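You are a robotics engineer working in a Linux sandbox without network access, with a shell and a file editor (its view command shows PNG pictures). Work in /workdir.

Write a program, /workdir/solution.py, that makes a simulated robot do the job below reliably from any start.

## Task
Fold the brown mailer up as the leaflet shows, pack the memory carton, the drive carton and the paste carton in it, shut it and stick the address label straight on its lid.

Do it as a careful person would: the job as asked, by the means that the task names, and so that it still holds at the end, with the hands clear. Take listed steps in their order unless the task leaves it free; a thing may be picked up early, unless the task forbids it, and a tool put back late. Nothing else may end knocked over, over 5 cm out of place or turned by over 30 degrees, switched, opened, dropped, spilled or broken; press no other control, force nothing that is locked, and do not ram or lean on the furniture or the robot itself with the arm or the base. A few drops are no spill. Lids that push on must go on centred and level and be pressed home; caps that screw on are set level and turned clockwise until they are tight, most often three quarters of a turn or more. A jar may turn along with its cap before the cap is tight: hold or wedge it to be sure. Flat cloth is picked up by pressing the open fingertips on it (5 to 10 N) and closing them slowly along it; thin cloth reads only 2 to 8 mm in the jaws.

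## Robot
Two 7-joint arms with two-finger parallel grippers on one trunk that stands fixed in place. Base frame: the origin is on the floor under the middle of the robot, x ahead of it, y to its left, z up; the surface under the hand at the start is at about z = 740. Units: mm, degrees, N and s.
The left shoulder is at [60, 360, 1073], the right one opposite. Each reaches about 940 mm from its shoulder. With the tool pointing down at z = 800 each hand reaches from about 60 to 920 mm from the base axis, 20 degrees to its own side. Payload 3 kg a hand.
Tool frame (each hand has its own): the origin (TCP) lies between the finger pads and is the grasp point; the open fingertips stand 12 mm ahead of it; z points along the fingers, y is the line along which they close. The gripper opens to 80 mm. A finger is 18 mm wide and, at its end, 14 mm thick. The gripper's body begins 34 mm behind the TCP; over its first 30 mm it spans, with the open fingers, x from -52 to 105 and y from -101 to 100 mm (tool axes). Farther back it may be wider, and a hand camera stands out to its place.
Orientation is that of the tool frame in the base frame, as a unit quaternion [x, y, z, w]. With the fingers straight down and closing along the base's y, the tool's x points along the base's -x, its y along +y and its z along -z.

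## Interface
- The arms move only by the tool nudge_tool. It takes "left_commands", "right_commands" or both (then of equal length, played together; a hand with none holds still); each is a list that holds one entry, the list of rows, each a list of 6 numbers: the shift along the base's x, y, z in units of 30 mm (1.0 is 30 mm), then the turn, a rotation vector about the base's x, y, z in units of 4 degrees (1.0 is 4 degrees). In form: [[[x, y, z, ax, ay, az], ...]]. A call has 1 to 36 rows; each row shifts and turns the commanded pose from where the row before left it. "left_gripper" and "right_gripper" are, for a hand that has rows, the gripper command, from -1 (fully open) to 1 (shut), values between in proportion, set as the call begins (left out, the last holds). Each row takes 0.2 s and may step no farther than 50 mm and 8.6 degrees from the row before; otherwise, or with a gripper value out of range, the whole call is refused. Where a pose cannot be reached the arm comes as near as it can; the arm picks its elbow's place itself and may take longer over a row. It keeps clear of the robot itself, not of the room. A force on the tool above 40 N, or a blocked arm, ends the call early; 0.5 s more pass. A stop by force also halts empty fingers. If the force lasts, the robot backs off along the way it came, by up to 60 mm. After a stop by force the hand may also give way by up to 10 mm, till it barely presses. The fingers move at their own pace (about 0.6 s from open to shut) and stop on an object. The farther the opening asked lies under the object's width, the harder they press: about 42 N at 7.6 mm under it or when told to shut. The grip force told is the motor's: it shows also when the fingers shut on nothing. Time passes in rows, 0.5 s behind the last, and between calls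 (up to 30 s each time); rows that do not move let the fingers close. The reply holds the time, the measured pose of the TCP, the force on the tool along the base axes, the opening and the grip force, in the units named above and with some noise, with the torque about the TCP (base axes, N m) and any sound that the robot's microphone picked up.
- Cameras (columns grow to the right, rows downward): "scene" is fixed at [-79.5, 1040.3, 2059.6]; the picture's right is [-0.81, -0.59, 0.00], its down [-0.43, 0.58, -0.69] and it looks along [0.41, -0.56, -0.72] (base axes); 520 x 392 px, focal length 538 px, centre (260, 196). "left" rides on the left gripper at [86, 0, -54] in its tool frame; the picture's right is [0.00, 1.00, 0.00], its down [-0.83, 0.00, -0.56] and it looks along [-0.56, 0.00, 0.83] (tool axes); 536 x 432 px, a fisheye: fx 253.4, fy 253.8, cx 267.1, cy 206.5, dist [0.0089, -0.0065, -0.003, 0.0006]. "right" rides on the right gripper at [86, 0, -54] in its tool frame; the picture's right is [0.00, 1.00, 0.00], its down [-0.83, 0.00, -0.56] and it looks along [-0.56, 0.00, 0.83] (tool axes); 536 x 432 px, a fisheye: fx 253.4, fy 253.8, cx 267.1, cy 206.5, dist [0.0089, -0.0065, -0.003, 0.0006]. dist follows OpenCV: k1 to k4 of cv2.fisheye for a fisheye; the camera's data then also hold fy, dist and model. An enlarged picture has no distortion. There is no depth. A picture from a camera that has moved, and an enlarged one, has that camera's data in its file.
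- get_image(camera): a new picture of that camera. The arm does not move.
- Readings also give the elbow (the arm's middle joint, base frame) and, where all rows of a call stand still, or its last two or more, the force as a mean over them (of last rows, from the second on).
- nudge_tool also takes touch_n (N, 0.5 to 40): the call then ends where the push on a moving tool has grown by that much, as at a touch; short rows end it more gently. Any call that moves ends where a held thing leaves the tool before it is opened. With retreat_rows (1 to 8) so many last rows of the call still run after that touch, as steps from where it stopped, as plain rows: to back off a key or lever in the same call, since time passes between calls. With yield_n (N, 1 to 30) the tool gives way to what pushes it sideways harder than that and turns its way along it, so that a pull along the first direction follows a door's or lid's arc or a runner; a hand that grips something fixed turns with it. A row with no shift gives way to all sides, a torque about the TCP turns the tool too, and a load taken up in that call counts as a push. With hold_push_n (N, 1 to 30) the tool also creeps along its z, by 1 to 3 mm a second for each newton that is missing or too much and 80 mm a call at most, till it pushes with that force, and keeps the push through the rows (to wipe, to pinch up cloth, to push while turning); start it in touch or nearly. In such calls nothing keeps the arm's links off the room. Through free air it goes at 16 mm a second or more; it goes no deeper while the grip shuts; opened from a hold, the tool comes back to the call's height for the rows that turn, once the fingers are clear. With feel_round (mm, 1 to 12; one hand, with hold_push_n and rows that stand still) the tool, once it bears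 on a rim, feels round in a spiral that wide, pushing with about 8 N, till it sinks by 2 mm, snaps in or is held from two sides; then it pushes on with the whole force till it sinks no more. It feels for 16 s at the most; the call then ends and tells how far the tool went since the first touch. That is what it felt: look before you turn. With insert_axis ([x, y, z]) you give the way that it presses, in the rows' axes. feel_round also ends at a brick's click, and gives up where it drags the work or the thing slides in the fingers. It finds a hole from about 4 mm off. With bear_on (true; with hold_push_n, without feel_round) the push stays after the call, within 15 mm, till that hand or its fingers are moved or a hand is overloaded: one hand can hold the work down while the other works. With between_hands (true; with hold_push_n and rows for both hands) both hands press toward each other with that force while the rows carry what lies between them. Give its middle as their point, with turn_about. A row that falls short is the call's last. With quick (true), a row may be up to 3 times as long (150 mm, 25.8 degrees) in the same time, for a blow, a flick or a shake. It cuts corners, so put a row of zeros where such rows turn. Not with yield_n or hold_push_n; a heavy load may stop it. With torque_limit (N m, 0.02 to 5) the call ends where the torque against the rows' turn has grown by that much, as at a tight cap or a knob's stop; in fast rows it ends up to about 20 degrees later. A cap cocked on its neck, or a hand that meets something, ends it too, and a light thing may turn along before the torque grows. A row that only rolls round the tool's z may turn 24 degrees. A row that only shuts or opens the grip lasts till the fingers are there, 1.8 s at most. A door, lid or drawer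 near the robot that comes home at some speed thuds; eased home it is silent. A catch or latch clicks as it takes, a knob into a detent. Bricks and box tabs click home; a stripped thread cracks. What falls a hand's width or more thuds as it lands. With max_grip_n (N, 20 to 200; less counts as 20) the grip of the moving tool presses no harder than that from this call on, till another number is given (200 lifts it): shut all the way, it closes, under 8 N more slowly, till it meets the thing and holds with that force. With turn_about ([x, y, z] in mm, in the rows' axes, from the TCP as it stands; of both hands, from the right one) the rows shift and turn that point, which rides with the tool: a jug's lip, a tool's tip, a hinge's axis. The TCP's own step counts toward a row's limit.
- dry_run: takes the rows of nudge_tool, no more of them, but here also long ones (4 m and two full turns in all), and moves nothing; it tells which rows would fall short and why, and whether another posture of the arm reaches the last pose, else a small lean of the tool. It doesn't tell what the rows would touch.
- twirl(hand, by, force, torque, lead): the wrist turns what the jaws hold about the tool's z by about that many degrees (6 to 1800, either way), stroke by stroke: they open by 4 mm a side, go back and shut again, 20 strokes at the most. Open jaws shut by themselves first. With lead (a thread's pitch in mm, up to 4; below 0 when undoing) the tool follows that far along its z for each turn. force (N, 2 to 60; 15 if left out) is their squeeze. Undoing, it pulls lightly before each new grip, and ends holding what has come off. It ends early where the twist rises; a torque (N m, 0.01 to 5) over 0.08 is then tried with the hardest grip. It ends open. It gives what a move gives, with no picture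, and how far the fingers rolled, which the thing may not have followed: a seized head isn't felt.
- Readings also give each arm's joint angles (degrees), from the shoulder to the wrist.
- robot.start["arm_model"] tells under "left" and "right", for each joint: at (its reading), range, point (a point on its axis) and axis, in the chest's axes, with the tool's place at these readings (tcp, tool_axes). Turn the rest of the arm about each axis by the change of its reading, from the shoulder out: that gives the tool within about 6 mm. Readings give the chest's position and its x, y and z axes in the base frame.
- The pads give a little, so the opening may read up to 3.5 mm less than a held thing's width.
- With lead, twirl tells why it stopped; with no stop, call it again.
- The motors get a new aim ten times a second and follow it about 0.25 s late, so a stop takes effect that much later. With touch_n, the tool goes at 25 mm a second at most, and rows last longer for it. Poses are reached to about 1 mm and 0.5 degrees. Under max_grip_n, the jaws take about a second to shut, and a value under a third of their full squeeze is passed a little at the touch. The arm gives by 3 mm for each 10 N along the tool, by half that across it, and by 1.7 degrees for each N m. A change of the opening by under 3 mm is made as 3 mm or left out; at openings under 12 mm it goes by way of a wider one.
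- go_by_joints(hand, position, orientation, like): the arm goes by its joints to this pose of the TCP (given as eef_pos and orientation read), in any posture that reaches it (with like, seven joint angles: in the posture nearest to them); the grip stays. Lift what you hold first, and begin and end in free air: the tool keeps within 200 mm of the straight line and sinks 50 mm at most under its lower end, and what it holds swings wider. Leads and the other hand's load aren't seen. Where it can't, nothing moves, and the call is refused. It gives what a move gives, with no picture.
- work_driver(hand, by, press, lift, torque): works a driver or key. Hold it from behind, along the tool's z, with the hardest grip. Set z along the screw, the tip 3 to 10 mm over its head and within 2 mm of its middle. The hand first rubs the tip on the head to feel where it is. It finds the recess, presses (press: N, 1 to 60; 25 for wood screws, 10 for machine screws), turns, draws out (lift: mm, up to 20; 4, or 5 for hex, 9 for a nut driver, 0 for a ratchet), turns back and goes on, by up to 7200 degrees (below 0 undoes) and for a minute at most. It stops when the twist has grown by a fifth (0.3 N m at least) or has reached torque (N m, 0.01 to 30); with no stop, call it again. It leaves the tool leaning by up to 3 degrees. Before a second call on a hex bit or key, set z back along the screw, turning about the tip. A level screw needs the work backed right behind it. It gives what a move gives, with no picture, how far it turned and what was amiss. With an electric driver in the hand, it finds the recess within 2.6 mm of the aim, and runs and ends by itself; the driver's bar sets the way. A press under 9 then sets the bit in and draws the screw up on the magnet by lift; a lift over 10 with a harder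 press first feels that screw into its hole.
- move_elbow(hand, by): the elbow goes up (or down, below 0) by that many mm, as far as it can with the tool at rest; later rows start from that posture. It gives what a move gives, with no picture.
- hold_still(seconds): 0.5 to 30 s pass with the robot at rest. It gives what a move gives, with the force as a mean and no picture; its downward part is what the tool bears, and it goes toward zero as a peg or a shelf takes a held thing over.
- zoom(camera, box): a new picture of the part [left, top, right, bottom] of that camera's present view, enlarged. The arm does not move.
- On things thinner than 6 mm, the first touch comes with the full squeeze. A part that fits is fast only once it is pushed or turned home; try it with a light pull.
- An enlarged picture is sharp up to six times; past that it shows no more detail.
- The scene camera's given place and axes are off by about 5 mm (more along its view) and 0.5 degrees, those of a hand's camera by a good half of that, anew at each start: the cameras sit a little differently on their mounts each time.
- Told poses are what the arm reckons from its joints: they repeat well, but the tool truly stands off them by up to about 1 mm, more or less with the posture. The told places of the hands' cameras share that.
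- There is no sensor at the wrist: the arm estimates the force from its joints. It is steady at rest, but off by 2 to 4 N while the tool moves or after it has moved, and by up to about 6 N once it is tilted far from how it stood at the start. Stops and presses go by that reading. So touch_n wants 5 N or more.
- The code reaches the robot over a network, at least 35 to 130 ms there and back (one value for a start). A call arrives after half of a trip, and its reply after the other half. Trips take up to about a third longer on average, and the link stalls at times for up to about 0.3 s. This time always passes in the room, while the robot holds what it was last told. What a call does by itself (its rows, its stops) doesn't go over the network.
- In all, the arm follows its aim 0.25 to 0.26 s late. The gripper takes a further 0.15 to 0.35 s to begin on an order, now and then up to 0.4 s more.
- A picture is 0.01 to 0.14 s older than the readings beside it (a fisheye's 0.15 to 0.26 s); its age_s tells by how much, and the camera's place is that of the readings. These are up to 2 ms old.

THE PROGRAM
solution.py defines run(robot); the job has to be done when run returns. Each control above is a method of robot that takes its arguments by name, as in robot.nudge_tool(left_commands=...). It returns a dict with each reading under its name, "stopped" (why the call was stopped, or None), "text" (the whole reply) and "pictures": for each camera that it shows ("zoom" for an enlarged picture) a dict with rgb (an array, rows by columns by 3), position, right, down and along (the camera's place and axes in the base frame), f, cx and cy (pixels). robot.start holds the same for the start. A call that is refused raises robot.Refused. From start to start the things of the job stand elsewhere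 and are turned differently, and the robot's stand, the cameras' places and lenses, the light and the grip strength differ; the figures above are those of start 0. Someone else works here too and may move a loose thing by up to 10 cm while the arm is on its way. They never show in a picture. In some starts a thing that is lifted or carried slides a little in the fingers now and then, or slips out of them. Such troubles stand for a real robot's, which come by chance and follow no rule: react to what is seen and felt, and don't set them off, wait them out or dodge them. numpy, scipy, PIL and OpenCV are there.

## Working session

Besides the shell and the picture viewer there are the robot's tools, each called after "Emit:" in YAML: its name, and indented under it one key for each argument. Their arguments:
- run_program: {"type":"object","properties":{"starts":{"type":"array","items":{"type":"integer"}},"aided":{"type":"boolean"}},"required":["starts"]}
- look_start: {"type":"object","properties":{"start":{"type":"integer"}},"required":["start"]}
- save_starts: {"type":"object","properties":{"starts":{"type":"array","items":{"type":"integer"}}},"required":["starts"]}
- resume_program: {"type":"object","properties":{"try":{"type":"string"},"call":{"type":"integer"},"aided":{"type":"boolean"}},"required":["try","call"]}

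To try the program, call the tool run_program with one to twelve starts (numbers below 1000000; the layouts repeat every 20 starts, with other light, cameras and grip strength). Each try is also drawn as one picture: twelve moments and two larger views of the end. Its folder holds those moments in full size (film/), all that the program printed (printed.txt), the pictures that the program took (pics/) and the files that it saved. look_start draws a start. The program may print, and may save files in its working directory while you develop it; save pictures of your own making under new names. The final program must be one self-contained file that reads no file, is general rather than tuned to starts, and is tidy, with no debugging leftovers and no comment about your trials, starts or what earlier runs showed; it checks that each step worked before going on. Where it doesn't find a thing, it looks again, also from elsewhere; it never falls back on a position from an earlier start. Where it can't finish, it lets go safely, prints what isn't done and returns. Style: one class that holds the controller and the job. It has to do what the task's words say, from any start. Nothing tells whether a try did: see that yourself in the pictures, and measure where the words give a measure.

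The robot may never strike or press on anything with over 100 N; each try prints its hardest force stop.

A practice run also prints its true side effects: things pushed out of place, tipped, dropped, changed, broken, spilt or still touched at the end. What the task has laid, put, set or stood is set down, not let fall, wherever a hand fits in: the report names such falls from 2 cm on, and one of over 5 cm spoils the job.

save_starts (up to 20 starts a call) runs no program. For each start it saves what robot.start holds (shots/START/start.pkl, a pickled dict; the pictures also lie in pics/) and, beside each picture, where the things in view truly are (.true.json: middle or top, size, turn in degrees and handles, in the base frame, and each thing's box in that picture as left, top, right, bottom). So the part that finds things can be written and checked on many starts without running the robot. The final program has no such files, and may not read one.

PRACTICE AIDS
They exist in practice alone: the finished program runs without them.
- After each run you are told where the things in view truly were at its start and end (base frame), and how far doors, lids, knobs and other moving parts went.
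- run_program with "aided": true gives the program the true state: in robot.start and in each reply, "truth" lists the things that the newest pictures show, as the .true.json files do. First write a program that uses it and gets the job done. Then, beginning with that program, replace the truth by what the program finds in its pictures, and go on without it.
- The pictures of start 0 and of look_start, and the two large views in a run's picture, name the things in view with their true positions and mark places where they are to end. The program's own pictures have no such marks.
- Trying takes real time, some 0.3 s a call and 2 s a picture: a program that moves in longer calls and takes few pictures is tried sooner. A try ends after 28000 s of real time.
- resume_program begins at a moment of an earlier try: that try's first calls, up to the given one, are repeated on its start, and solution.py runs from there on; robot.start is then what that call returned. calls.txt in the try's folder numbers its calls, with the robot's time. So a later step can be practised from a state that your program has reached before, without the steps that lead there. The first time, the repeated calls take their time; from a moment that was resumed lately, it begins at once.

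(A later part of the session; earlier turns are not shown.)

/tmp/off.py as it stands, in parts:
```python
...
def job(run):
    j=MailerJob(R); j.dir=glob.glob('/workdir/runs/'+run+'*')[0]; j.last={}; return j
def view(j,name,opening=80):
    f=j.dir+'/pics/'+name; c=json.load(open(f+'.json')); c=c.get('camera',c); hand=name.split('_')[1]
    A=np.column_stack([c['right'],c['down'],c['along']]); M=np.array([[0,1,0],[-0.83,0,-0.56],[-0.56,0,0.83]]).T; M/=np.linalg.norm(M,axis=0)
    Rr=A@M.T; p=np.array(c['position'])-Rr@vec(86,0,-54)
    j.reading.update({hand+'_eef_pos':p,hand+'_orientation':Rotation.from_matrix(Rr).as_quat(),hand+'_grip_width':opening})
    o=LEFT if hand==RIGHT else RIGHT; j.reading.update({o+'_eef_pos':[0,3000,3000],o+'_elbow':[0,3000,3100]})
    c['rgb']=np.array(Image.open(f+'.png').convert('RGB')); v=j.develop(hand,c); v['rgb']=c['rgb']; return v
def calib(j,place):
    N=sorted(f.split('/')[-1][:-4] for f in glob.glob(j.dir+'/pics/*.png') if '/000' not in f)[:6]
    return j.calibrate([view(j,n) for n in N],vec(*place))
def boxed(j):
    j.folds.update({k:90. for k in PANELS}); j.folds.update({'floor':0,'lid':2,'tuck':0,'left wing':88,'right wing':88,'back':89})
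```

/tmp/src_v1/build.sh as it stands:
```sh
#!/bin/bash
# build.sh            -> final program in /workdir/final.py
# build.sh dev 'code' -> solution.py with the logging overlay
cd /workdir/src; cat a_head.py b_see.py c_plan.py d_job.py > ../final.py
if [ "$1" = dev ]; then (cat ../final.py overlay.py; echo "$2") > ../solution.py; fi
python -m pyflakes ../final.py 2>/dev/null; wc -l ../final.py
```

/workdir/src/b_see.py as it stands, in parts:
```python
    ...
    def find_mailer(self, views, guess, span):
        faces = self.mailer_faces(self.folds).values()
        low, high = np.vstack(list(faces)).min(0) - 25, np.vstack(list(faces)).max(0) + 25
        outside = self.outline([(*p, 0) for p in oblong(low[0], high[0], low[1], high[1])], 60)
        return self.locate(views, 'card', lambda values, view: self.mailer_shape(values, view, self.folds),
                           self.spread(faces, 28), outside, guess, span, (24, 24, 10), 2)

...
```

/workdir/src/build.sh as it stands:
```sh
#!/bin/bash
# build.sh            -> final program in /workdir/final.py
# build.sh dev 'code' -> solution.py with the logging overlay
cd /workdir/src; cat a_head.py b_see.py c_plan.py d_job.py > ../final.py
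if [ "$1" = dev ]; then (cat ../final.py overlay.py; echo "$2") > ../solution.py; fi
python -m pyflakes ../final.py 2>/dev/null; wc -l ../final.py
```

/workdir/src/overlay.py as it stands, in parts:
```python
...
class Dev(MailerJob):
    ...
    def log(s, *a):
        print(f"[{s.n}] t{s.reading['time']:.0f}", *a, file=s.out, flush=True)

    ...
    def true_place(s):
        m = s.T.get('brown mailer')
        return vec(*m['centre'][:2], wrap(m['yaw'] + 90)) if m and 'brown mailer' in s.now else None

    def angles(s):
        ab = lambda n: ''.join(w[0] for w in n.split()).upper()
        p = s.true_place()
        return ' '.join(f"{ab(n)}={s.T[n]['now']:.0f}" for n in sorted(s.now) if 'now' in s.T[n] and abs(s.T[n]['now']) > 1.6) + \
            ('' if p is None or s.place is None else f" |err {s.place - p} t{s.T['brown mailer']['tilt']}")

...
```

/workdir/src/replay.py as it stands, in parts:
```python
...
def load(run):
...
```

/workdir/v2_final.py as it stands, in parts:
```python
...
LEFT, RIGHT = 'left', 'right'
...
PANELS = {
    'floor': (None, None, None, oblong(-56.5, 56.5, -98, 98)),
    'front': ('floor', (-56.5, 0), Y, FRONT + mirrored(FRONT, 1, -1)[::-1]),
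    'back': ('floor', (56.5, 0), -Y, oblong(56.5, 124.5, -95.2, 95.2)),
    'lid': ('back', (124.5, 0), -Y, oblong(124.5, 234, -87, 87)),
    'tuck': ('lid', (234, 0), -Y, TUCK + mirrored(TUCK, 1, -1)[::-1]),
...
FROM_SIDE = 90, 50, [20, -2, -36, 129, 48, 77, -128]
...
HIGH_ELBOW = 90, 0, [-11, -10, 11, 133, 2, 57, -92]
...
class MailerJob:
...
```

```bash
cd /workdir; diff <(cat v2_final.py) solution.py | head -60; cat /tmp/off.py; sed -n 495,545p runs/099_start409/calls.txt | cut -c1-200; cat runs/099_start409/printed.txt
```

```text
1665a1666,1681
> 
> 
> def run(robot):
>     j = MailerJob(robot); np.set_printoptions(precision=1, suppress=True)
>     def show(t):
>         print(t, j.pose(RIGHT)[0], np.round(j.reading['right_joint angles']), [l[:260] for l in j.reading['text'].split('\n') if 'short' in l or 'stopped' in l])
>     show('start')
>     def dry(poses, step=25):
>         r = robot.dry_run(right_commands=[j.rows([j.aim[RIGHT], *poses], step, 6)]); print('DRY', r['text'][:330].replace('\n', ' '))
>     a = j.aim[RIGHT]
>     dry([shifted(a, 28 * Z)], 45)
>     dry([shifted(a, 20 * Z), j.roomy(a, 30)])
>     dry([shifted(a, 10 * Z), j.roomy(a, 30)])
>     j.play({RIGHT: [shifted(a, 28 * Z)]}, 45); show('lift')
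>     j.play({RIGHT: [j.roomy(a, 30)]}); show('roomy')
>     j.play({RIGHT: [shifted(j.aim[RIGHT], 60 * Z)]}); show('up')
import sys,json,glob,pickle; sys.path.insert(0,'/workdir')
import numpy as np, importlib
from PIL import Image
import final as F
from final import *
class R:
    start={**{h+'_eef_pos':[0,0,3000] for h in SIDE},**{h+'_orientation':[0,1,0,0] for h in SIDE},**{h+'_grip_width':80 for h in SIDE},**{h+'_elbow':[0,0,3000] for h in SIDE}}
def job(run):
    j=MailerJob(R); j.dir=glob.glob('/workdir/runs/'+run+'*')[0]; j.last={}; return j
def view(j,name,opening=80):
    f=j.dir+'/pics/'+name; c=json.load(open(f+'.json')); c=c.get('camera',c); hand=name.split('_')[1]
    A=np.column_stack([c['right'],c['down'],c['along']]); M=np.array([[0,1,0],[-0.83,0,-0.56],[-0.56,0,0.83]]).T; M/=np.linalg.norm(M,axis=0)
    Rr=A@M.T; p=np.array(c['position'])-Rr@vec(86,0,-54)
    j.reading.update({hand+'_eef_pos':p,hand+'_orientation':Rotation.from_matrix(Rr).as_quat(),hand+'_grip_width':opening})
    o=LEFT if hand==RIGHT else RIGHT; j.reading.update({o+'_eef_pos':[0,3000,3000],o+'_elbow':[0,3000,3100]})
    c['rgb']=np.array(Image.open(f+'.png').convert('RGB')); v=j.develop(hand,c); v['rgb']=c['rgb']; return v
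def calib(j,place):
    N=sorted(f.split('/')[-1][:-4] for f in glob.glob(j.dir+'/pics/*.png') if '/000' not in f)[:6]
    return j.calibrate([view(j,n) for n in N],vec(*place))
def boxed(j):
    j.folds.update({k:90. for k in PANELS}); j.folds.update({'floor':0,'lid':2,'tuck':0,'left wing':88,'right wing':88,'back':89})
495 756.8 s get_image
496 757.9 s hold_still
497 757.9 s get_image
498 760.1 s nudge_tool
499 765.3 s go_by_joints
500 767.3 s nudge_tool
501 769.6 s go_by_joints
502 770.9 s nudge_tool
503 772.0 s hold_still
504 772.0 s get_image
505 773.5 s nudge_tool
506 774.5 s nudge_tool
507 775.9 s nudge_tool
508 776.8 s nudge_tool
509 779.0 s nudge_tool
510 780.3 s nudge_tool
511 781.7 s nudge_tool
512 782.5 s nudge_tool
513 789.6 s nudge_tool
514 790.6 s nudge_tool
515 792.8 s nudge_tool
516 794.1 s nudge_tool
517 795.5 s nudge_tool
518 797.8 s nudge_tool
519 800.5 s go_by_joints
520 802.8 s nudge_tool
521 803.9 s nudge_tool
522 807.5 s nudge_tool
523 808.2 s nudge_tool
524 809.6 s nudge_tool
525 810.7 s hold_still
526 810.7 s get_image
527 812.2 s nudge_tool
528 815.3 s nudge_tool
529 816.4 s nudge_tool
530 817.8 s nudge_tool
531 819.8 s nudge_tool
532 821.1 s nudge_tool
533 822.5 s nudge_tool
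534 827.5 s go_by_joints
535 829.6 s nudge_tool
536 833.5 s go_by_joints
537 834.6 s nudge_tool
538 836.8 s nudge_tool
539 837.8 s hold_still
540 837.9 s get_image
541 839.0 s hold_still
542 839.0 s get_image
543 842.3 s nudge_tool
544 847.6 s go_by_joints
545 849.0 s nudge_tool
Trying again to shut the lid: stopped in row 11 (right hand): the force on the tool passed its limit at 40 N (the readings are from after the stop); the commanded pose is now the measured one
Trying again to shut the lid: stopped in row 2 (right hand): the force on the tool passed its limit at 40 N (the readings are from after the stop); the commanded pose is now the measured one
Trying again to shut the lid: stopped in row 11 (right hand): the force on the tool passed its limit at 40 N (the readings are from after the stop); the commanded pose is now the measured one
Trying again to shut the lid: stopped in row 4 (right hand): the force on the tool passed its limit at 46 N (the readings are from after the stop); the commanded pose is now the measured one
Gave up: shut the lid: stopped in row 4 (right hand): the force on the tool passed its limit at 44 N (the readings are from after the stop); the commanded pose is now the measured one. Not done: shut the lid; stick the label on; check the label.
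```

```bash
cd /workdir; src/build.sh; cat > /tmp/mk409.py <<'EOF'
exec(open('/tmp/off.py').read())
import base64
j=job('099_start409')
N=sorted(f.split('/')[-1][:-4] for f in glob.glob(j.dir+'/pics/*.png') if '/000' not in f)
V=[view(j,n) for n in N[:2]]; p,_=j.find_mailer(V,(500,50,0),(260,330,175)); print(calib(j,p))
boxed(j)
names=[n for n in N if n[:3] in ('495','497')]; print(N[-24:])
k=[i for i,n in enumerate(N)]
pickle.dump(j.mounts, open('/tmp/m409.pkl','wb'))
EOF
python /tmp/mk409.py; grep -n get_image runs/099_start409/calls.txt | tail -22 | tr '\n' ';'
```

```text
1669 ../final.py
(array([429.68347453, 126.80315398,  28.42270318]), np.float64(0.9055299539170507))
['513_right', '524_left', '526_right', '534_left', '545_left', '547_right', '555_left', '578_left', '592_left', '594_right', '602_left', '624_left', '640_left', '642_right', '649_left', '672_left', '687_left', '689_right', '696_left', '719_left', '735_left', '737_right', '745_left', '767_left']
477:477 725.8 s get_image;484:484 738.3 s get_image;495:495 756.8 s get_image;497:497 757.9 s get_image;504:504 772.0 s get_image;526:526 810.7 s get_image;540:540 837.9 s get_image;542:542 839.0 s get_image;549:549 856.7 s get_image;571:571 896.3 s get_image;586:586 924.5 s get_image;588:588 925.7 s get_image;595:595 944.0 s get_image;617:617 982.8 s get_image;631:631 1010.5 s get_image;633:633 1011.6 s get_image;640:640 1029.5 s get_image;662:662 1069.0 s get_image;678:678 1099.2 s get_image;680:680 1100.4 s get_image;687:687 1119.0 s get_image;709:709 1157.7 s get_image;
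```

```bash
cd /workdir; cat > /tmp/mkres409.py <<'EOF'
import pickle, sys, numpy as np
m = pickle.load(open('/tmp/m409.pkl','rb'))
base = open(sys.argv[1]).read() + open('/workdir/src/overlay.py').read()
base += f"""
_init = Dev.__init__
def init(s, robot):
    _init(s, robot)
    s.n = 497
    s.mounts = {{LEFT: np.array({m['left'].tolist()}), RIGHT: np.array({m['right'].tolist()})}}
    s.place = s.true_place()
    s.folds.update({{k: 90. for k in PANELS}}); s.folds.update({{'floor': 0, 'lid': 2, 'tuck': 0, 'left wing': 88, 'right wing': 88, 'back': 89, 'front': 88}})
    s.postures = {{LEFT: HIGH_ELBOW, RIGHT: FROM_SIDE}}
    s.log('START', s.angles())
Dev.__init__ = init
Dev.first, Dev.last = 'shut the lid', 'stick'
_attempt = MailerJob.attempt
MailerJob.attempt = lambda s, what, step, *a, **k: _attempt(s, what, step, *a, **{{**k, 'tries': 1}})
"""
open('/workdir/solution.py','w').write(base)
EOF
python /tmp/mkres409.py v2_final.py; python -m pyflakes solution.py
```

```text
python3.13: No module named pyflakes
```

Emit:
resume_program:
  try: "099_start409"
  call: 497
  aided: true

```text
start 409: the program ran to its end; ended at 842 s after 51 calls; force stops 0; side effects: none; picture: runs/101_start409/film.png
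truly, at the start (base frame, mm): brown mailer middle [430.0, 127.0, 741.0], turned -62.0 degrees; memory carton middle [373.0, -178.0, 748.0], turned -18.0 degrees; brown mailer inside top [434.0, 129.0, 743.0], turned -62.0 degrees; drive carton middle [498.0, -169.0, 748.0], turned 161.0 degrees; paste carton middle [661.0, -82.0, 748.0], turned -126.0 degrees; address label middle [578.0, 374.0, 815.0], turned -55.0 degrees; label feeder middle [612.0, 397.0, 777.0], turned -55.0 degrees; brown mailer left lid wing middle [535.0, 311.0, 741.0], turned to 0.0 degrees (shut 90.0, open 0.0); brown mailer tuck flap middle [663.0, 253.0, 741.0], turned to -0.0 degrees (shut 90.0, open 0.0); brown mailer lid middle [588.0, 212.0, 741.0], turned to -0.0 degrees (shut 90.0, open 0.0); brown mailer left back ear middle [452.0, 275.0, 741.0], turned to 0.0 degrees (shut 90.0, open 0.0); brown mailer back wall middle [510.0, 170.0, 741.0], turned to -0.0 degrees (shut 90.0, open 0.0); brown mailer right lid wing middle [641.0, 113.0, 741.0], turned to 0.0 degrees (shut 90.0, open 0.0); blue memory module middle [572.0, 555.0, 753.0], turned -90.0 degrees; purple usb board middle [686.0, 544.0, 755.0], turned -90.0 degrees; red wireless card middle [629.0, 562.0, 753.0], turned -90.0 degrees
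truly, at the end (base frame, mm): address label middle [578.0, 374.0, 815.0], turned -55.0 degrees; brown mailer left wall top middle [485.0, 107.0, 809.0], turned to 93.7 degrees (shut 90.0, open 0.0); brown mailer right wall top middle [504.0, -82.0, 810.0], turned to 85.1 degrees (shut 90.0, open 0.0); brown mailer left outer wall middle [485.0, 111.0, 776.0], turned to 89.6 degrees (shut 90.0, open 0.0); brown mailer right outer wall middle [504.0, -85.0, 776.0], turned to 89.6 degrees (shut 90.0, open 0.0); brown mailer left inner wall middle [486.0, 104.0, 776.0], turned to 85.7 degrees (shut 90.0, open 0.0); brown mailer right inner wall middle [504.0, -78.0, 777.0], turned to 94.3 degrees (shut 90.0, open 0.0); label feeder middle [612.0, 397.0, 777.0], turned -55.0 degrees; brown mailer lid middle [495.0, 13.0, 807.0], turned to 91.5 degrees (shut 90.0, open 0.0); brown mailer front wall middle [438.0, 7.0, 775.0], turned to 89.3 degrees (shut 90.0, open 0.0); blue memory module middle [572.0, 555.0, 753.0], turned -90.0 degrees; card rest middle [632.0, 602.0, 745.0], turned -90.0 degrees
truly, parts that move: brown mailer left lid wing turns from 90 (shut) to 0 (open) degrees: 0 at the start, -1 to 158.7 on the way, 89.1 at the end; brown mailer tuck flap turns from 90 (shut) to 0 (open) degrees: -0 at the start, -0.4 to 128.2 on the way, 88.1 at the end; brown mailer lid turns from 90 (shut) to 0 (open) degrees: -0 at the start, -2.1 to 91.5 on the way, 91.5 at the end; brown mailer left back ear turns from 90 (shut) to 0 (open) degrees: 0 at the start, 0 to 148.7 on the way, 89.5 at the end; brown mailer back wall turns from 90 (shut) to 0 (open) degrees: -0 at the start, -0 to 91.1 on the way, 90.9 at the end; brown mailer right lid wing turns from 90 (shut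) to 0 (open) degrees: 0 at the start, -27.1 to 157.5 on the way, 89.1 at the end; brown mailer left outer wall turns from 90 (shut) to 0 (open) degrees: -0 at the start, -1.7 to 90.6 on the way, 89.6 at the end; brown mailer left wall top turns from 90 (shut) to 0 (open) degrees: 0 at the start, -0.5 to 94.9 on the way, 93.7 at the end
548 calls, 0 notes
```

```bash
cd /workdir; sed -E 's/ j[-0-9,]+ e[-0-9,]+//; s/(L|R)(OW|IW|WT|BE|FE)=[-0-9]+ //g' runs/101_start409/log.txt | cut -c1-210 | head -50
```

```text
[497] t758 START BW=90 LLW=89 RLW=88 |err [0. 0. 0.] t0
[497] t758 ===== shut the lid
[498] t760 shut_lid/tuck_in/rest r(14.2,-312.6,300.2) F(1,3,4) w0 BW=90 LLW=89 RLW=88 |err [0. 0. 0.] t0 
[499] t765 tuck_in/rest/swing r(8.4,-372.0,309.9) F(0,1,1) w0 BW=90 LLW=89 RLW=88 |err [0. 0. 0.] t0 
[500] t767 tuck_in/pin_box/rest l(65.6,219.1,306.9) F(-1,-1,0) w44 LLW=89 RLW=88 |err [0. 0. 0.] t0 
[501] t769 pin_box/rest/swing l(71.4,345.8,310.7) F(-3,1,0) w44 LLW=89 RLW=88 |err [0. 0. 0.] t0 
[502] t770 pin_box/hover/hop l(19.4,229.3,169.0) F(-4,0,-0) w80 BW=90 LLW=89 |err [0. 0. 0.] t0 
[504] t772 LOOK ('left',) [0.92, 0.92] moved 2.0 err [-0.5 -1.5 -0.3]
[505] t773 shut_lid/tuck_in/pin_box l(-36.4,138.8,103.9) F(-3,2,-0) w0 BW=90 FW=89 LLW=89 |err [-0.5 -1.5 -0.3] t0 
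[506] t774 tuck_in/pin_box/pin l(-36.5,99.1,88.3) F(-3,1,0) w0 BW=90 FW=89 LLW=89 |err [-0.5 -1.5 -0.3] t0 
[507] t776 tuck_in/pin_box/pin l(-36.0,97.8,84.6) F(-7,1,29) w0 BW=90 FW=89 LLW=89 |err [-0.5 -1.5 -0.3] t0 
[508] t777 pin_box/pin/bear l(-36.2,98.6,84.9) F(1,1,22) w0 BW=90 FW=89 LLW=89 |err [-0.5 -2.5 -0.3] t0 
[509] t780 shut_lid/tuck_in/crease_tuck r(50.5,-148.0,241.4) F(2,1,5) w40 BW=90 FW=89 LLW=89 RLW=88 |err [-0.5 -2.5 -0.3] t0 
[510] t781 shut_lid/tuck_in/crease_tuck r(50.7,-80.4,223.0) F(2,2,-0) w40 FW=89 LLW=89 RLW=88 |err [-0.5 -2.5 -0.3] t0 
[511] t783 crease_tuck/clamp/grip r(50.8,-80.6,223.7) F(2,0,1) w2 FW=90 LLW=89 L=2 RLW=88 |err [-0.5 -2.5 -0.3] t0 
[512] t784 shut_lid/tuck_in/crease_tuck r(56.5,-80.4,223.6) F(1,0,1) w2 FW=90 LLW=89 RLW=88 |err [-0.5 -2.5 -0.3] t0 
[513] t791 tuck_in/crease_tuck/push r(13.0,-79.9,180.7) F(-2,1,12) w2 FW=90 LLW=89 L=3 RLW=88 TF=86 |err [-1.5 -3.5 -1.3] t0 
[514] t792 crease_tuck/clamp/grip r(13.1,-79.8,180.7) F(-2,2,12) w2 FW=90 LLW=89 L=3 RLW=88 TF=86 |err [-1.5 -3.5 -1.3] t0 
[515] t794 shut_lid/tuck_in/crease_tuck r(19.7,-79.5,205.2) F(2,3,2) w2 FW=90 LLW=89 L=3 RLW=88 TF=51 |err [-1.5 -3.5 -1.3] t0 
[516] t796 tuck_in/crease_tuck/grip r(19.2,-79.6,205.3) F(2,3,1) w30 FW=90 LLW=89 RLW=88 TF=47 |err [-1.5 -3.5 -1.3] t0 
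[517] t797 shut_lid/tuck_in/crease_tuck r(-3.8,-185.4,221.6) F(2,2,1) w30 BW=90 FW=90 LLW=89 RLW=88 |err [-1.5 -3.5 -1.3] t0 
[518] t799 shut_lid/tuck_in/rest r(4.7,-308.7,300.3) F(0,4,2) w30 BW=90 FW=90 LLW=89 TF=47 |err [-1.5 -3.5 -1.3] t0 
[519] t801 tuck_in/rest/swing r(10.9,-370.6,309.5) F(1,2,3) w30 BW=90 FW=90 LLW=89 TF=47 |err [-1.5 -3.5 -1.3] t1 
[520] t803 shut_lid/tuck_in/hop r(52.3,-14.0,283.1) F(2,1,3) w64 BW=90 FW=90 LLW=89 TF=47 |err [-1.5 -3.5 -1.3] t0 
[521] t804 shut_lid/tuck_in/hop r(52.0,-13.8,212.1) F(2,2,4) w64 FW=90 LLW=89 RLW=88 TF=47 |err [-1.5 -3.5 -1.3] t1 
[522] t808 logged/shut_lid/tuck_in r(40.4,-13.6,150.2) F(3,2,7) w65 FW=90 LLW=88 L=7 RLW=88 TF=104 |err [-1.5 -3.5 -1.3] t0 
[523] t809 shut_lid/tuck_in/release l(-36.5,98.1,101.5) F(-3,-0,0) w0 FW=90 LLW=88 L=6 RLW=88 TF=105 |err [-2.  -6.3 -1.3] t0 
[524] t810 logged/shut_lid/tuck_in l(19.3,229.9,170.0) F(-4,0,-1) w79 BW=91 LLW=88 L=6 RLW=88 TF=105 |err [-2.  -5.3 -1.3] t0 
[526] t811 LOOK ('left',) [0.94, 0.95] moved 7.6 err [ 1.2 -1.5  0.4] lid 9/6 tuck 102/105
[527] t813 logged/shut_lid/tuck_in r(41.9,-14.3,149.5) F(1,-1,5) w65 BW=91 LLW=88 L=5 RLW=88 TF=108 |err [-0.8 -3.5  0.4] t0 
[528] t816 logged/shut_lid/tuck_in r(-1.3,-13.7,126.9) F(-1,0,5) w64 BW=91 FW=90 LLW=88 L=33 RLW=88 TF=113 |err [ 3.2 -2.5  0.4] t0 
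[529] t817 logged/shut_lid/tuck_in r(1.1,-14.1,125.2) F(-1,-2,6) w53 BW=91 FW=90 LLW=88 L=33 RLW=88 TF=128 |err [ 6.2 -2.5  0.4] t0 
[530] t819 logged/shut_lid/tuck_in r(-14.6,-13.6,101.9) F(-1,-4,9) w53 BW=91 FW=90 LLW=88 L=56 RLW=88 TF=128 |err [ 5.2 -2.5  0.4] t0 
[531] t820 logged/shut_lid/tuck_in r(-19.5,-13.9,97.5) F(-1,-2,8) w60 BW=91 FW=90 LLW=89 L=62 RLW=89 TF=118 |err [ 4.2 -2.5  0.4] t0 
[532] t822 logged/shut_lid/tuck_in r(-29.4,-14.0,95.3) F(2,1,5) w80 BW=91 FW=89 LLW=89 L=66 RLW=89 TF=105 |err [ 6.2 -2.5  0.4] t0 
[533] t823 logged/shut_lid/tuck_in r(-31.0,-13.9,87.2) F(-1,-0,4) w79 BW=91 FW=89 L=83 RLW=89 TF=96 |err [ 6.2 -2.5  0.4] t0 
[534] t825 logged/shut_lid/tuck_in r(-31.0,-13.8,234.9) F(-1,0,1) w80 LLW=89 L=83 RLW=89 TF=96 |err [ 6.2 -2.5  0.4] t0 
[535] t826 tuck_in/away/hop l(-24.8,254.7,219.1) F(-2,0,0) w79 BW=91 FW=89 LLW=89 L=83 RLW=89 TF=96 |err [ 6.2 -2.5  0.4] t0 
[537] t828 LOOK ('left',) [0.97, 0.97] moved 7.9 err [-0.5 -1.5 -0.3] lid 82/83 tuck 96/96
[538] t830 logged/shut_lid/hop r(-31.8,0.0,127.8) F(2,-0,1) w0 BW=91 FW=89 LLW=89 L=83 RLW=89 TF=96 |err [-0.5 -1.5 -0.3] t0 
[539] t832 _run_code/logged/shut_lid r(-31.8,0.0,86.1) F(-0,-1,2) w0 BW=91 FW=89 LLW=89 L=87 RLW=89 TF=92 |err [-0.5 -1.5 -0.3] t0 
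[540] t835 shut_lid/press_down/push r(-31.5,0.2,79.8) F(-6,-5,17) w0 BW=91 FW=89 LLW=89 L=92 RLW=89 TF=88 |err [-1.5 -1.5 -0.3] t0 
[541] t837 _run_code/logged/shut_lid r(-32.2,-0.0,157.8) F(-0,-0,2) w0 BW=91 FW=89 LLW=89 L=92 RLW=89 TF=88 |err [-1.5 -1.5 -0.3] t0 
[542] t837 lid_is_shut/away/hop l(-24.9,254.5,219.5) F(-2,-0,-1) w79 BW=91 FW=89 LLW=89 L=92 RLW=89 TF=88 |err [-1.5 -1.5 -0.3] t0 
[543] t838 lid_is_shut/away/hop r(-31.7,-0.2,160.6) F(-1,0,2) w0 BW=91 FW=89 LLW=89 L=92 RLW=89 TF=88 |err [-1.5 -1.5 -0.3] t0 
[544] t840 lid_is_shut/away/hop r(-24.9,-255.5,218.4) F(1,0,1) w80 LLW=89 RLW=89 |err [-1.5 -1.5 -0.3] t0 
[548] t842 LOOK ('left', 'right') [0.98, 0.98] moved 1.0 err [-0.9 -1.  -0.2] lid 103/92 tuck 88/88
[548] t842 ===== stick the label on
[548] t842 END LLW=89 RLW=89 |err [-0.9 -1.  -0.2] t0
```

```bash
cd /workdir; ls runs/099_start409/pics | tr '\n' ' ' | tail -c 900; python - <<'EOF'
from PIL import Image
import glob
d='/workdir/runs/099_start409/pics/'
fs=[d+n+'.png' for n in ('534_left','555_left')]
N=sorted(glob.glob(d+'*.png'))
print([n.split('/')[-1] for n in N[-26:]])
fs=[d+n+'.png' for n in ('534_left','555_left')]
import os
ims=[Image.open(f).convert('RGB') for f in fs]+[Image.open('/workdir/runs/101_start409/'+n).convert('RGB') for n in ('v504.png','v526.png')]
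o=Image.new('RGB',(2*720,2*560))
for i,im in enumerate(ims): o.paste(im.crop((90,40,450,320)).resize((720,560),Image.LANCZOS),((i%2)*720,(i//2)*560))
o.save('/tmp/o.png')
EOF
```

```text
ght.png 456_right.json 456_right.png 464_right.json 464_right.png 472_right.json 472_right.png 483_left.json 483_left.png 485_right.json 485_right.png 488_right.json 488_right.png 496_right.json 496_right.png 500_right.json 500_right.png 513_right.json 513_right.png 524_left.json 524_left.png 526_right.json 526_right.png 534_left.json 534_left.png 545_left.json 545_left.png 547_right.json 547_right.png 555_left.json 555_left.png 578_left.json 578_left.png 592_left.json 592_left.png 594_right.json 594_right.png 602_left.json 602_left.png 624_left.json 624_left.png 640_left.json 640_left.png 642_right.json 642_right.png 649_left.json 649_left.png 672_left.json 672_left.png 687_left.json 687_left.png 689_right.json 689_right.png 696_left.json 696_left.png 719_left.json 719_left.png 735_left.json 735_left.png 737_right.json 737_right.png 745_left.json 745_left.png 767_left.json 767_left.png ['496_right.png', '500_right.png', '513_right.png', '524_left.png', '526_right.png', '534_left.png', '545_left.png', '547_right.png', '555_left.png', '578_left.png', '592_left.png', '594_right.png', '602_left.png', '624_left.png', '640_left.png', '642_right.png', '649_left.png', '672_left.png', '687_left.png', '689_right.png', '696_left.png', '719_left.png', '735_left.png', '737_right.png', '745_left.png', '767_left.png']
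```

View /tmp/o.png

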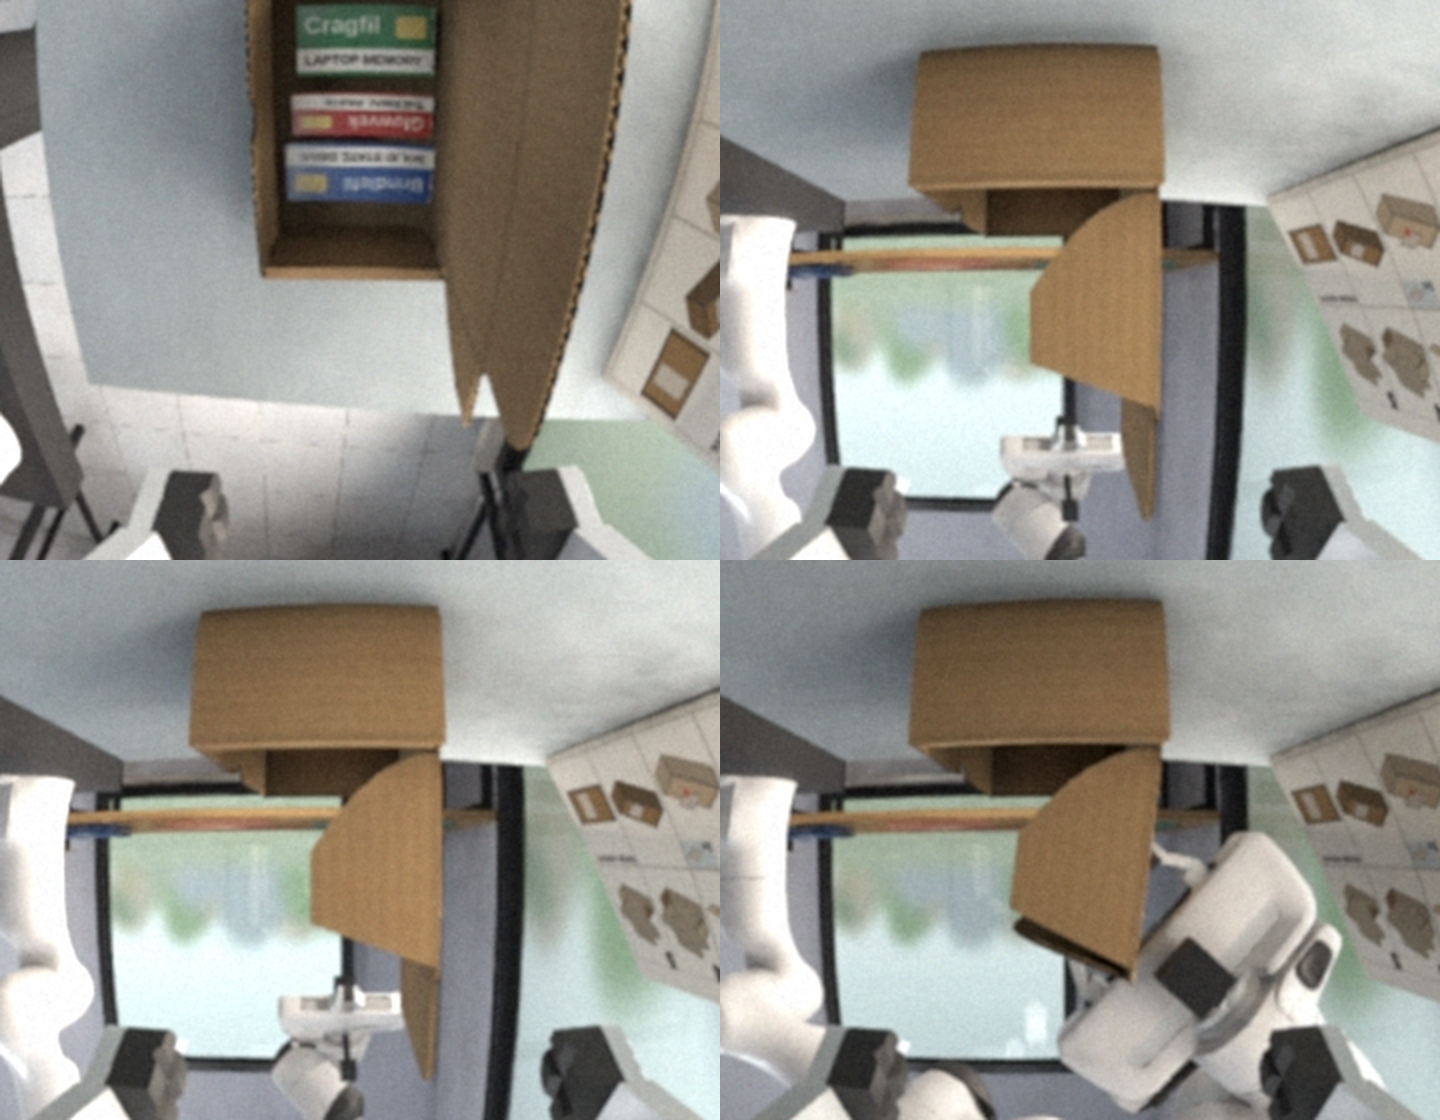

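```bash
cd /workdir; python - <<'EOF'
from PIL import Image
d='/workdir/runs/099_start409/pics/'
ims=[Image.open(d+n+'.png').convert('RGB') for n in ('578_left','602_left')]
o=Image.new('RGB',(2*720,560))
for i,im in enumerate(ims): o.paste(im.crop((90,40,450,320)).resize((720,560),Image.LANCZOS),((i%2)*720,(i//2)*560))
o.save('/tmp/o.png')
EOF
```

```text
(no output)
```

View /tmp/o.png

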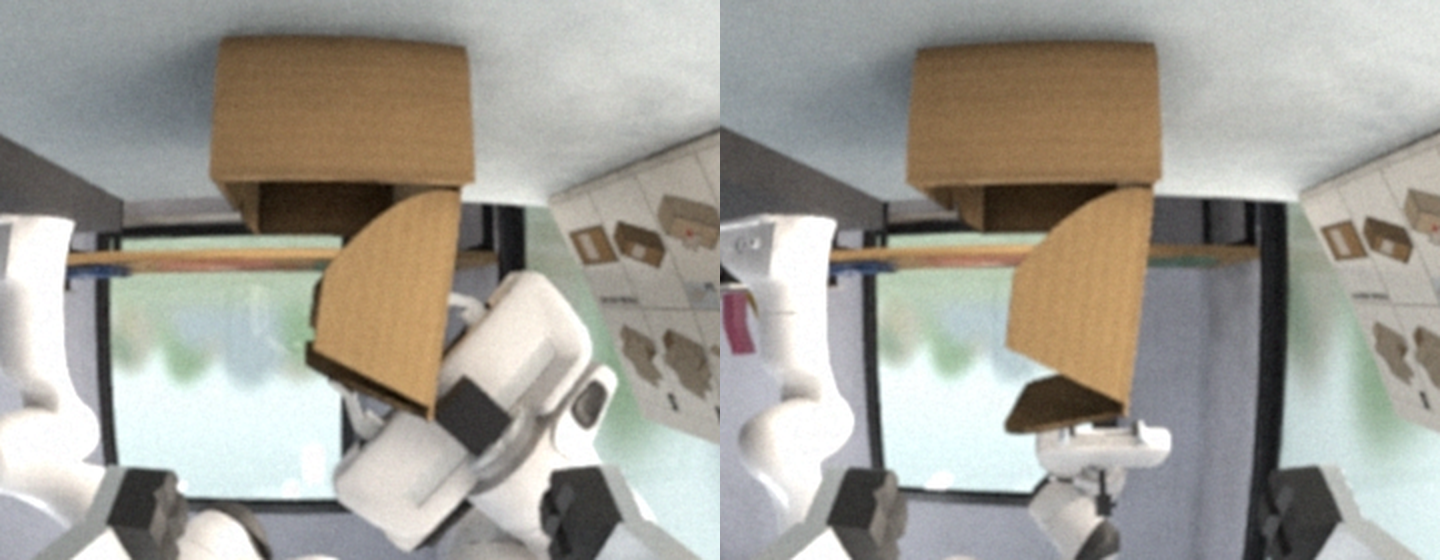

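```bash
cd /workdir; src/build.sh; cp final.py solution.py; cp final.py v3_final.py; python -c "import ast;ast.parse(open('solution.py').read())"; diff v2_final.py solution.py
```

```text
1669 ../final.py
348,349c348,349
<         view['card'] = ramp(red - blue, 0.06, 0.42) * ramp(green - blue - 0.5 * (red - green), -0.02, 0.06) \
<             * ramp(red - green, -0.06, 0.02)
---
>         view['pale'] = 1 - ramp(red - blue, 0.06, 0.42)
>         view['card'] = (1 - view['pale']) * ramp(green - blue - 0.5 * (red - green), -0.02, 0.06) * ramp(red - green, -0.06, 0.02)
1257a1258
>         """Lifts a carton off the table. Gives the pose in which it was gripped."""
1276c1277,1279
<         self.carried = name
---
>         self.carried, pose = name, self.aim[RIGHT]
>         self.move(RIGHT, [shifted(pose, 20 * Z), self.roomy(pose, 30)])
>         return pose
1288,1289c1291
<         self.pick(name)
<         (position, rotation), before = self.aim[RIGHT], self.cartons[name]
---
>         (position, rotation), before = self.pick(name), self.cartons[name]
1404a1407
>         self.shift(LEFT, self.along(vec(-10, 55, 5)))
1547c1550
<         values, agree, _ = self.fit([self.picture(hand) for hand in SIDE], 'light', lambda values, view: [self.placed(face, values)],
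---
>         values, agree, _ = self.fit([self.picture(hand) for hand in SIDE], 'pale', lambda values, view: [self.placed(face, values)],
1549c1552
<         if agree < 0.6 or abs(wrap(values[2] - self.place[2])) > 5:
---
>         if agree < 0.45 or abs(wrap(values[2] - self.place[2])) > 5:
1585,1587c1588,1591
<             self.aim[RIGHT] = self.pose(RIGHT)
<             self.round_lid(shifted(self.carton_pose(self.carried, self.cartons[self.carried]), 30 * Z), 100)
<             self.set_down(self.carton_pose(self.carried, self.cartons[self.carried]))
---
>             self.aim[RIGHT], pose = self.pose(RIGHT), self.carton_pose(self.carried, self.cartons[self.carried])
>             self.play({RIGHT: [self.roomy(self.aim[RIGHT])]})
>             self.round_lid(self.roomy(pose, 30), 100)
>             self.set_down(pose)
```

Emit:
run_program:
  starts: [445,449,457,442,444,447,450,451,452,455,458,459]
  aided: false

```text
start 445: the program ran to its end; ended at 944 s after 601 calls; force stops 0; side effects: none; picture: runs/102_start445/film.png
truly, at the start (base frame, mm): brown mailer middle [457.0, 1.0, 741.0], turned -67.0 degrees; memory carton middle [296.0, -202.0, 748.0], turned -76.0 degrees; brown mailer inside top [461.0, 2.0, 743.0], turned -67.0 degrees; drive carton middle [434.0, -275.0, 748.0], turned 169.0 degrees; paste carton middle [679.0, -125.0, 748.0], turned -44.0 degrees; address label middle [501.0, 359.0, 815.0], turned -75.0 degrees; brown mailer left lid wing middle [578.0, 174.0, 741.0], turned to 0.0 degrees (shut 90.0, open 0.0); brown mailer left back ear middle [492.0, 146.0, 741.0], turned to 0.0 degrees (shut 90.0, open 0.0); brown mailer lid middle [622.0, 71.0, 741.0], turned to -0.0 degrees (shut 90.0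, open 0.0); label feeder middle [541.0, 369.0, 777.0], turned -75.0 degrees; brown mailer tuck flap middle [701.0, 104.0, 741.0], turned to -0.0 degrees (shut 90.0, open 0.0); brown mailer back wall middle [540.0, 36.0, 741.0], turned to -0.0 degrees (shut 90.0, open 0.0); brown mailer left outer wall middle [405.0, 123.0, 741.0], turned to -0.0 degrees (shut 90.0, open 0.0); brown mailer right inner wall middle [538.0, -189.0, 741.0], turned to 0.0 degrees (shut 90.0, open 0.0); brown mailer right front ear middle [422.0, -145.0, 741.0], turned to -0.0 degrees (shut 90.0, open 0.0); brown mailer left wall top middle [390.0, 157.0, 741.0], turned to 0.0 degrees (shut 90.0, open 0.0)
truly, at the end (base frame, mm): address label middle [474.0, -10.0, 809.0], turned -89.0 degrees; brown mailer left wall top middle [473.0, 106.0, 809.0], turned to 92.9 degrees (shut 90.0, open 0.0); brown mailer right wall top middle [477.0, -85.0, 810.0], turned to 86.0 degrees (shut 90.0, open 0.0); label feeder middle [541.0, 369.0, 777.0], turned -75.0 degrees; brown mailer left outer wall middle [473.0, 109.0, 776.0], turned to 89.6 degrees (shut 90.0, open 0.0); brown mailer right outer wall middle [477.0, -88.0, 776.0], turned to 89.6 degrees (shut 90.0, open 0.0); brown mailer left lid wing middle [475.0, 97.0, 782.0], turned to 90.0 degrees (shut 90.0, open 0.0); brown mailer left inner wall middle [473.0, 102.0, 776.0], turned to 86.5 degrees (shut 90.0, open 0.0); brown mailer right inner wall middle [477.0, -81.0, 777.0], turned to 93.3 degrees (shut 90.0, open 0.0); brown mailer lid middle [476.0, 10.0, 807.0], turned to 91.5 degrees (shut 90.0, open 0.0); brown mailer front wall middle [418.0, 9.0, 775.0], turned to 89.4 degrees (shut 90.0, open 0.0); blue memory module middle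 [572.0, 505.0, 753.0], turned -90.0 degrees; red wireless card middle [629.0, 512.0, 753.0], turned -90.0 degrees; purple usb board middle [686.0, 494.0, 755.0], turned -90.0 degrees; card rest middle [632.0, 552.0, 745.0], turned -90.0 degrees; blue memory module middle [572.0, 599.0, 753.0], turned -90.0 degrees
truly, parts that move: brown mailer left lid wing turns from 90 (shut) to 0 (open) degrees: 0 at the start, -0.8 to 161.5 on the way, 90 at the end; brown mailer left back ear turns from 90 (shut) to 0 (open) degrees: 0 at the start, -0.1 to 148.6 on the way, 89.5 at the end; brown mailer lid turns from 90 (shut) to 0 (open) degrees: -0 at the start, -2.6 to 91.5 on the way, 91.5 at the end; brown mailer tuck flap turns from 90 (shut) to 0 (open) degrees: -0 at the start, -0.1 to 128.8 on the way, 88.1 at the end; brown mailer back wall turns from 90 (shut) to 0 (open) degrees: -0 at the start, -0 to 91.1 on the way, 90.9 at the end; brown mailer left outer wall turns from 90 (shut) to 0 (open) degrees: -0 at the start, -1.6 to 90.5 on the way, 89.6 at the end; brown mailer right inner wall turns from 90 (shut) to 0 (open) degrees: 0 at the start, 0 to 138.1 on the way, 93.3 at the end; brown mailer right front ear turns from 90 (shut) to 0 (open) degrees: -0 at the start, -39.1 to 154.4 on the way, 89.5 at the end
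The mailer is folded, packed, shut and labelled.

start 449: the program ran to its end; ended at 933 s after 602 calls; force stops 0; side effects: none; picture: runs/102_start449/film.png
truly, at the start (base frame, mm): brown mailer middle [430.0, 127.0, 741.0], turned -62.0 degrees; memory carton middle [373.0, -178.0, 748.0], turned -18.0 degrees; brown mailer inside top [434.0, 129.0, 743.0], turned -62.0 degrees; drive carton middle [498.0, -169.0, 748.0], turned 161.0 degrees; paste carton middle [661.0, -81.0, 748.0], turned -126.0 degrees; address label middle [578.0, 374.0, 815.0], turned -55.0 degrees; label feeder middle [611.0, 398.0, 777.0], turned -55.0 degrees; brown mailer right inner wall middle [528.0, -55.0, 741.0], turned to 0.0 degrees (shut 90.0, open 0.0); brown mailer right wall top middle [511.0, -22.0, 741.0], turned to 0.0 degrees (shut 90.0, open 0.0); brown mailer left lid wing middle [535.0, 311.0, 741.0], turned to 0.0 degrees (shut 90.0, open 0.0); brown mailer right outer wall middle [493.0, 11.0, 741.0], turned to -0.0 degrees (shut 90.0, open 0.0); brown mailer left back ear middle [452.0, 275.0, 741.0], turned to 0.0 degrees (shut 90.0, open 0.0); brown mailer right front ear middle [408.0, -21.0, 741.0], turned to -0.0 degrees (shut 90.0, open 0.0); brown mailer lid middle [588.0, 212.0, 741.0], turned to -0.0 degrees (shut 90.0, open 0.0); brown mailer tuck flap middle [663.0, 253.0, 741.0], turned to -0.0 degrees (shut 90.0, open 0.0); brown mailer right back ear middle [565.0, 64.0, 741.0], turned to 0.0 degrees (shut 90.0, open 0.0)
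truly, at the end (base frame, mm): address label middle [496.0, -7.0, 809.0], turned -85.0 degrees; brown mailer left wall top middle [485.0, 106.0, 810.0], turned to 86.6 degrees (shut 90.0, open 0.0); brown mailer right wall top middle [503.0, -84.0, 810.0], turned to 85.6 degrees (shut 90.0, open 0.0); brown mailer left outer wall middle [485.0, 109.0, 776.0], turned to 89.6 degrees (shut 90.0, open 0.0); brown mailer right outer wall middle [504.0, -87.0, 776.0], turned to 89.6 degrees (shut 90.0, open 0.0); brown mailer left inner wall middle [486.0, 102.0, 776.0], turned to 92.8 degrees (shut 90.0, open 0.0); brown mailer right inner wall middle [503.0, -80.0, 777.0], turned to 93.8 degrees (shut 90.0, open 0.0); label feeder middle [611.0, 398.0, 777.0], turned -55.0 degrees; brown mailer lid middle [495.0, 11.0, 807.0], turned to 91.5 degrees (shut 90.0, open 0.0); brown mailer front wall middle [438.0, 5.0, 775.0], turned to 89.4 degrees (shut 90.0, open 0.0); blue memory module middle [572.0, 555.0, 753.0], turned -90.0 degrees; red wireless card middle [629.0, 562.0, 753.0], turned -90.0 degrees; card rest middle [632.0, 602.0, 745.0], turned -90.0 degrees
truly, parts that move: brown mailer right inner wall turns from 90 (shut) to 0 (open) degrees: 0 at the start, 0 to 137.7 on the way, 93.8 at the end; brown mailer right wall top turns from 90 (shut) to 0 (open) degrees: 0 at the start, -1.6 to 90.1 on the way, 85.6 at the end; brown mailer left lid wing turns from 90 (shut) to 0 (open) degrees: 0 at the start, -0.7 to 159.8 on the way, 89.2 at the end; brown mailer right outer wall turns from 90 (shut) to 0 (open) degrees: -0 at the start, -0 to 90.5 on the way, 89.6 at the end; brown mailer left back ear turns from 90 (shut) to 0 (open) degrees: 0 at the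 start, -0.1 to 150 on the way, 89.5 at the end; brown mailer right front ear turns from 90 (shut) to 0 (open) degrees: -0 at the start, -43.5 to 154.4 on the way, 89.5 at the end; brown mailer lid turns from 90 (shut) to 0 (open) degrees: -0 at the start, -2.4 to 91.5 on the way, 91.5 at the end; brown mailer tuck flap turns from 90 (shut) to 0 (open) degrees: -0 at the start, -0.4 to 126.6 on the way, 88.1 at the end
The mailer is folded, packed, shut and labelled.

start 457: the program ran to its end; ended at 933 s after 572 calls; force stops 3, the hardest at 40 N; side effects: none; picture: runs/102_start457/film.png
truly, at the start (base frame, mm): brown mailer middle [495.0, -38.0, 741.0], turned -78.0 degrees; memory carton middle [369.0, -293.0, 748.0], turned -94.0 degrees; brown mailer inside top [499.0, -38.0, 743.0], turned -78.0 degrees; drive carton middle [476.0, -337.0, 748.0], turned -151.0 degrees; paste carton middle [663.0, -260.0, 748.0], turned 66.0 degrees; address label middle [676.0, 228.0, 815.0], turned -126.0 degrees; brown mailer left outer wall middle [467.0, 91.0, 741.0], turned to -0.0 degrees (shut 90.0, open 0.0); brown mailer left wall top middle [460.0, 128.0, 741.0], turned to 0.0 degrees (shut 90.0, open 0.0); brown mailer left back ear middle [557.0, 98.0, 741.0], turned to 0.0 degrees (shut 90.0, open 0.0); brown mailer left front ear middle [383.0, 61.0, 741.0], turned to -0.0 degrees (shut 90.0, open 0.0); brown mailer left inner wall middle [452.0, 164.0, 741.0], turned to 0.0 degrees (shut 90.0, open 0.0); brown mailer right inner wall middle [538.0, -241.0, 741.0], turned to 0.0 degrees (shut 90.0, open 0.0); brown mailer right front ear middle [433.0, -174.0, 741.0], turned to -0.0 degrees (shut 90.0, open 0.0); brown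 mailer right wall top middle [530.0, -205.0, 741.0], turned to 0.0 degrees (shut 90.0, open 0.0); brown mailer back wall middle [584.0, -20.0, 741.0], turned to -0.0 degrees (shut 90.0, open 0.0); brown mailer front wall middle [407.0, -57.0, 741.0], turned to 0.0 degrees (shut 90.0, open 0.0)
truly, at the end (base frame, mm): address label middle [494.0, -33.0, 809.0], turned -83.0 degrees; brown mailer left wall top middle [480.0, 82.0, 810.0], turned to 89.1 degrees (shut 90.0, open 0.0); brown mailer right wall top middle [504.0, -107.0, 810.0], turned to 87.0 degrees (shut 90.0, open 0.0); brown mailer left outer wall middle [479.0, 85.0, 776.0], turned to 89.6 degrees (shut 90.0, open 0.0); brown mailer left inner wall middle [480.0, 78.0, 776.0], turned to 90.3 degrees (shut 90.0, open 0.0); brown mailer right outer wall middle [505.0, -110.0, 776.0], turned to 89.6 degrees (shut 90.0, open 0.0); brown mailer right lid wing middle [505.0, -99.0, 782.0], turned to 89.1 degrees (shut 90.0, open 0.0); brown mailer right inner wall middle [504.0, -103.0, 776.0], turned to 92.4 degrees (shut 90.0, open 0.0); brown mailer lid middle [492.0, -12.0, 807.0], turned to 91.5 degrees (shut 90.0, open 0.0); brown mailer front wall middle [435.0, -20.0, 775.0], turned to 89.4 degrees (shut 90.0, open 0.0); blue memory module middle [622.0, 405.0, 753.0], turned -90.0 degrees; label feeder middle [709.0, 204.0, 777.0], turned -126.0 degrees; blue memory module middle [622.0, 499.0, 753.0], turned -90.0 degrees; card rest middle [682.0, 452.0, 745.0], turned -90.0 degrees; purple usb board middle [736.0, 394.0, 755.0], turned -90.0 degrees
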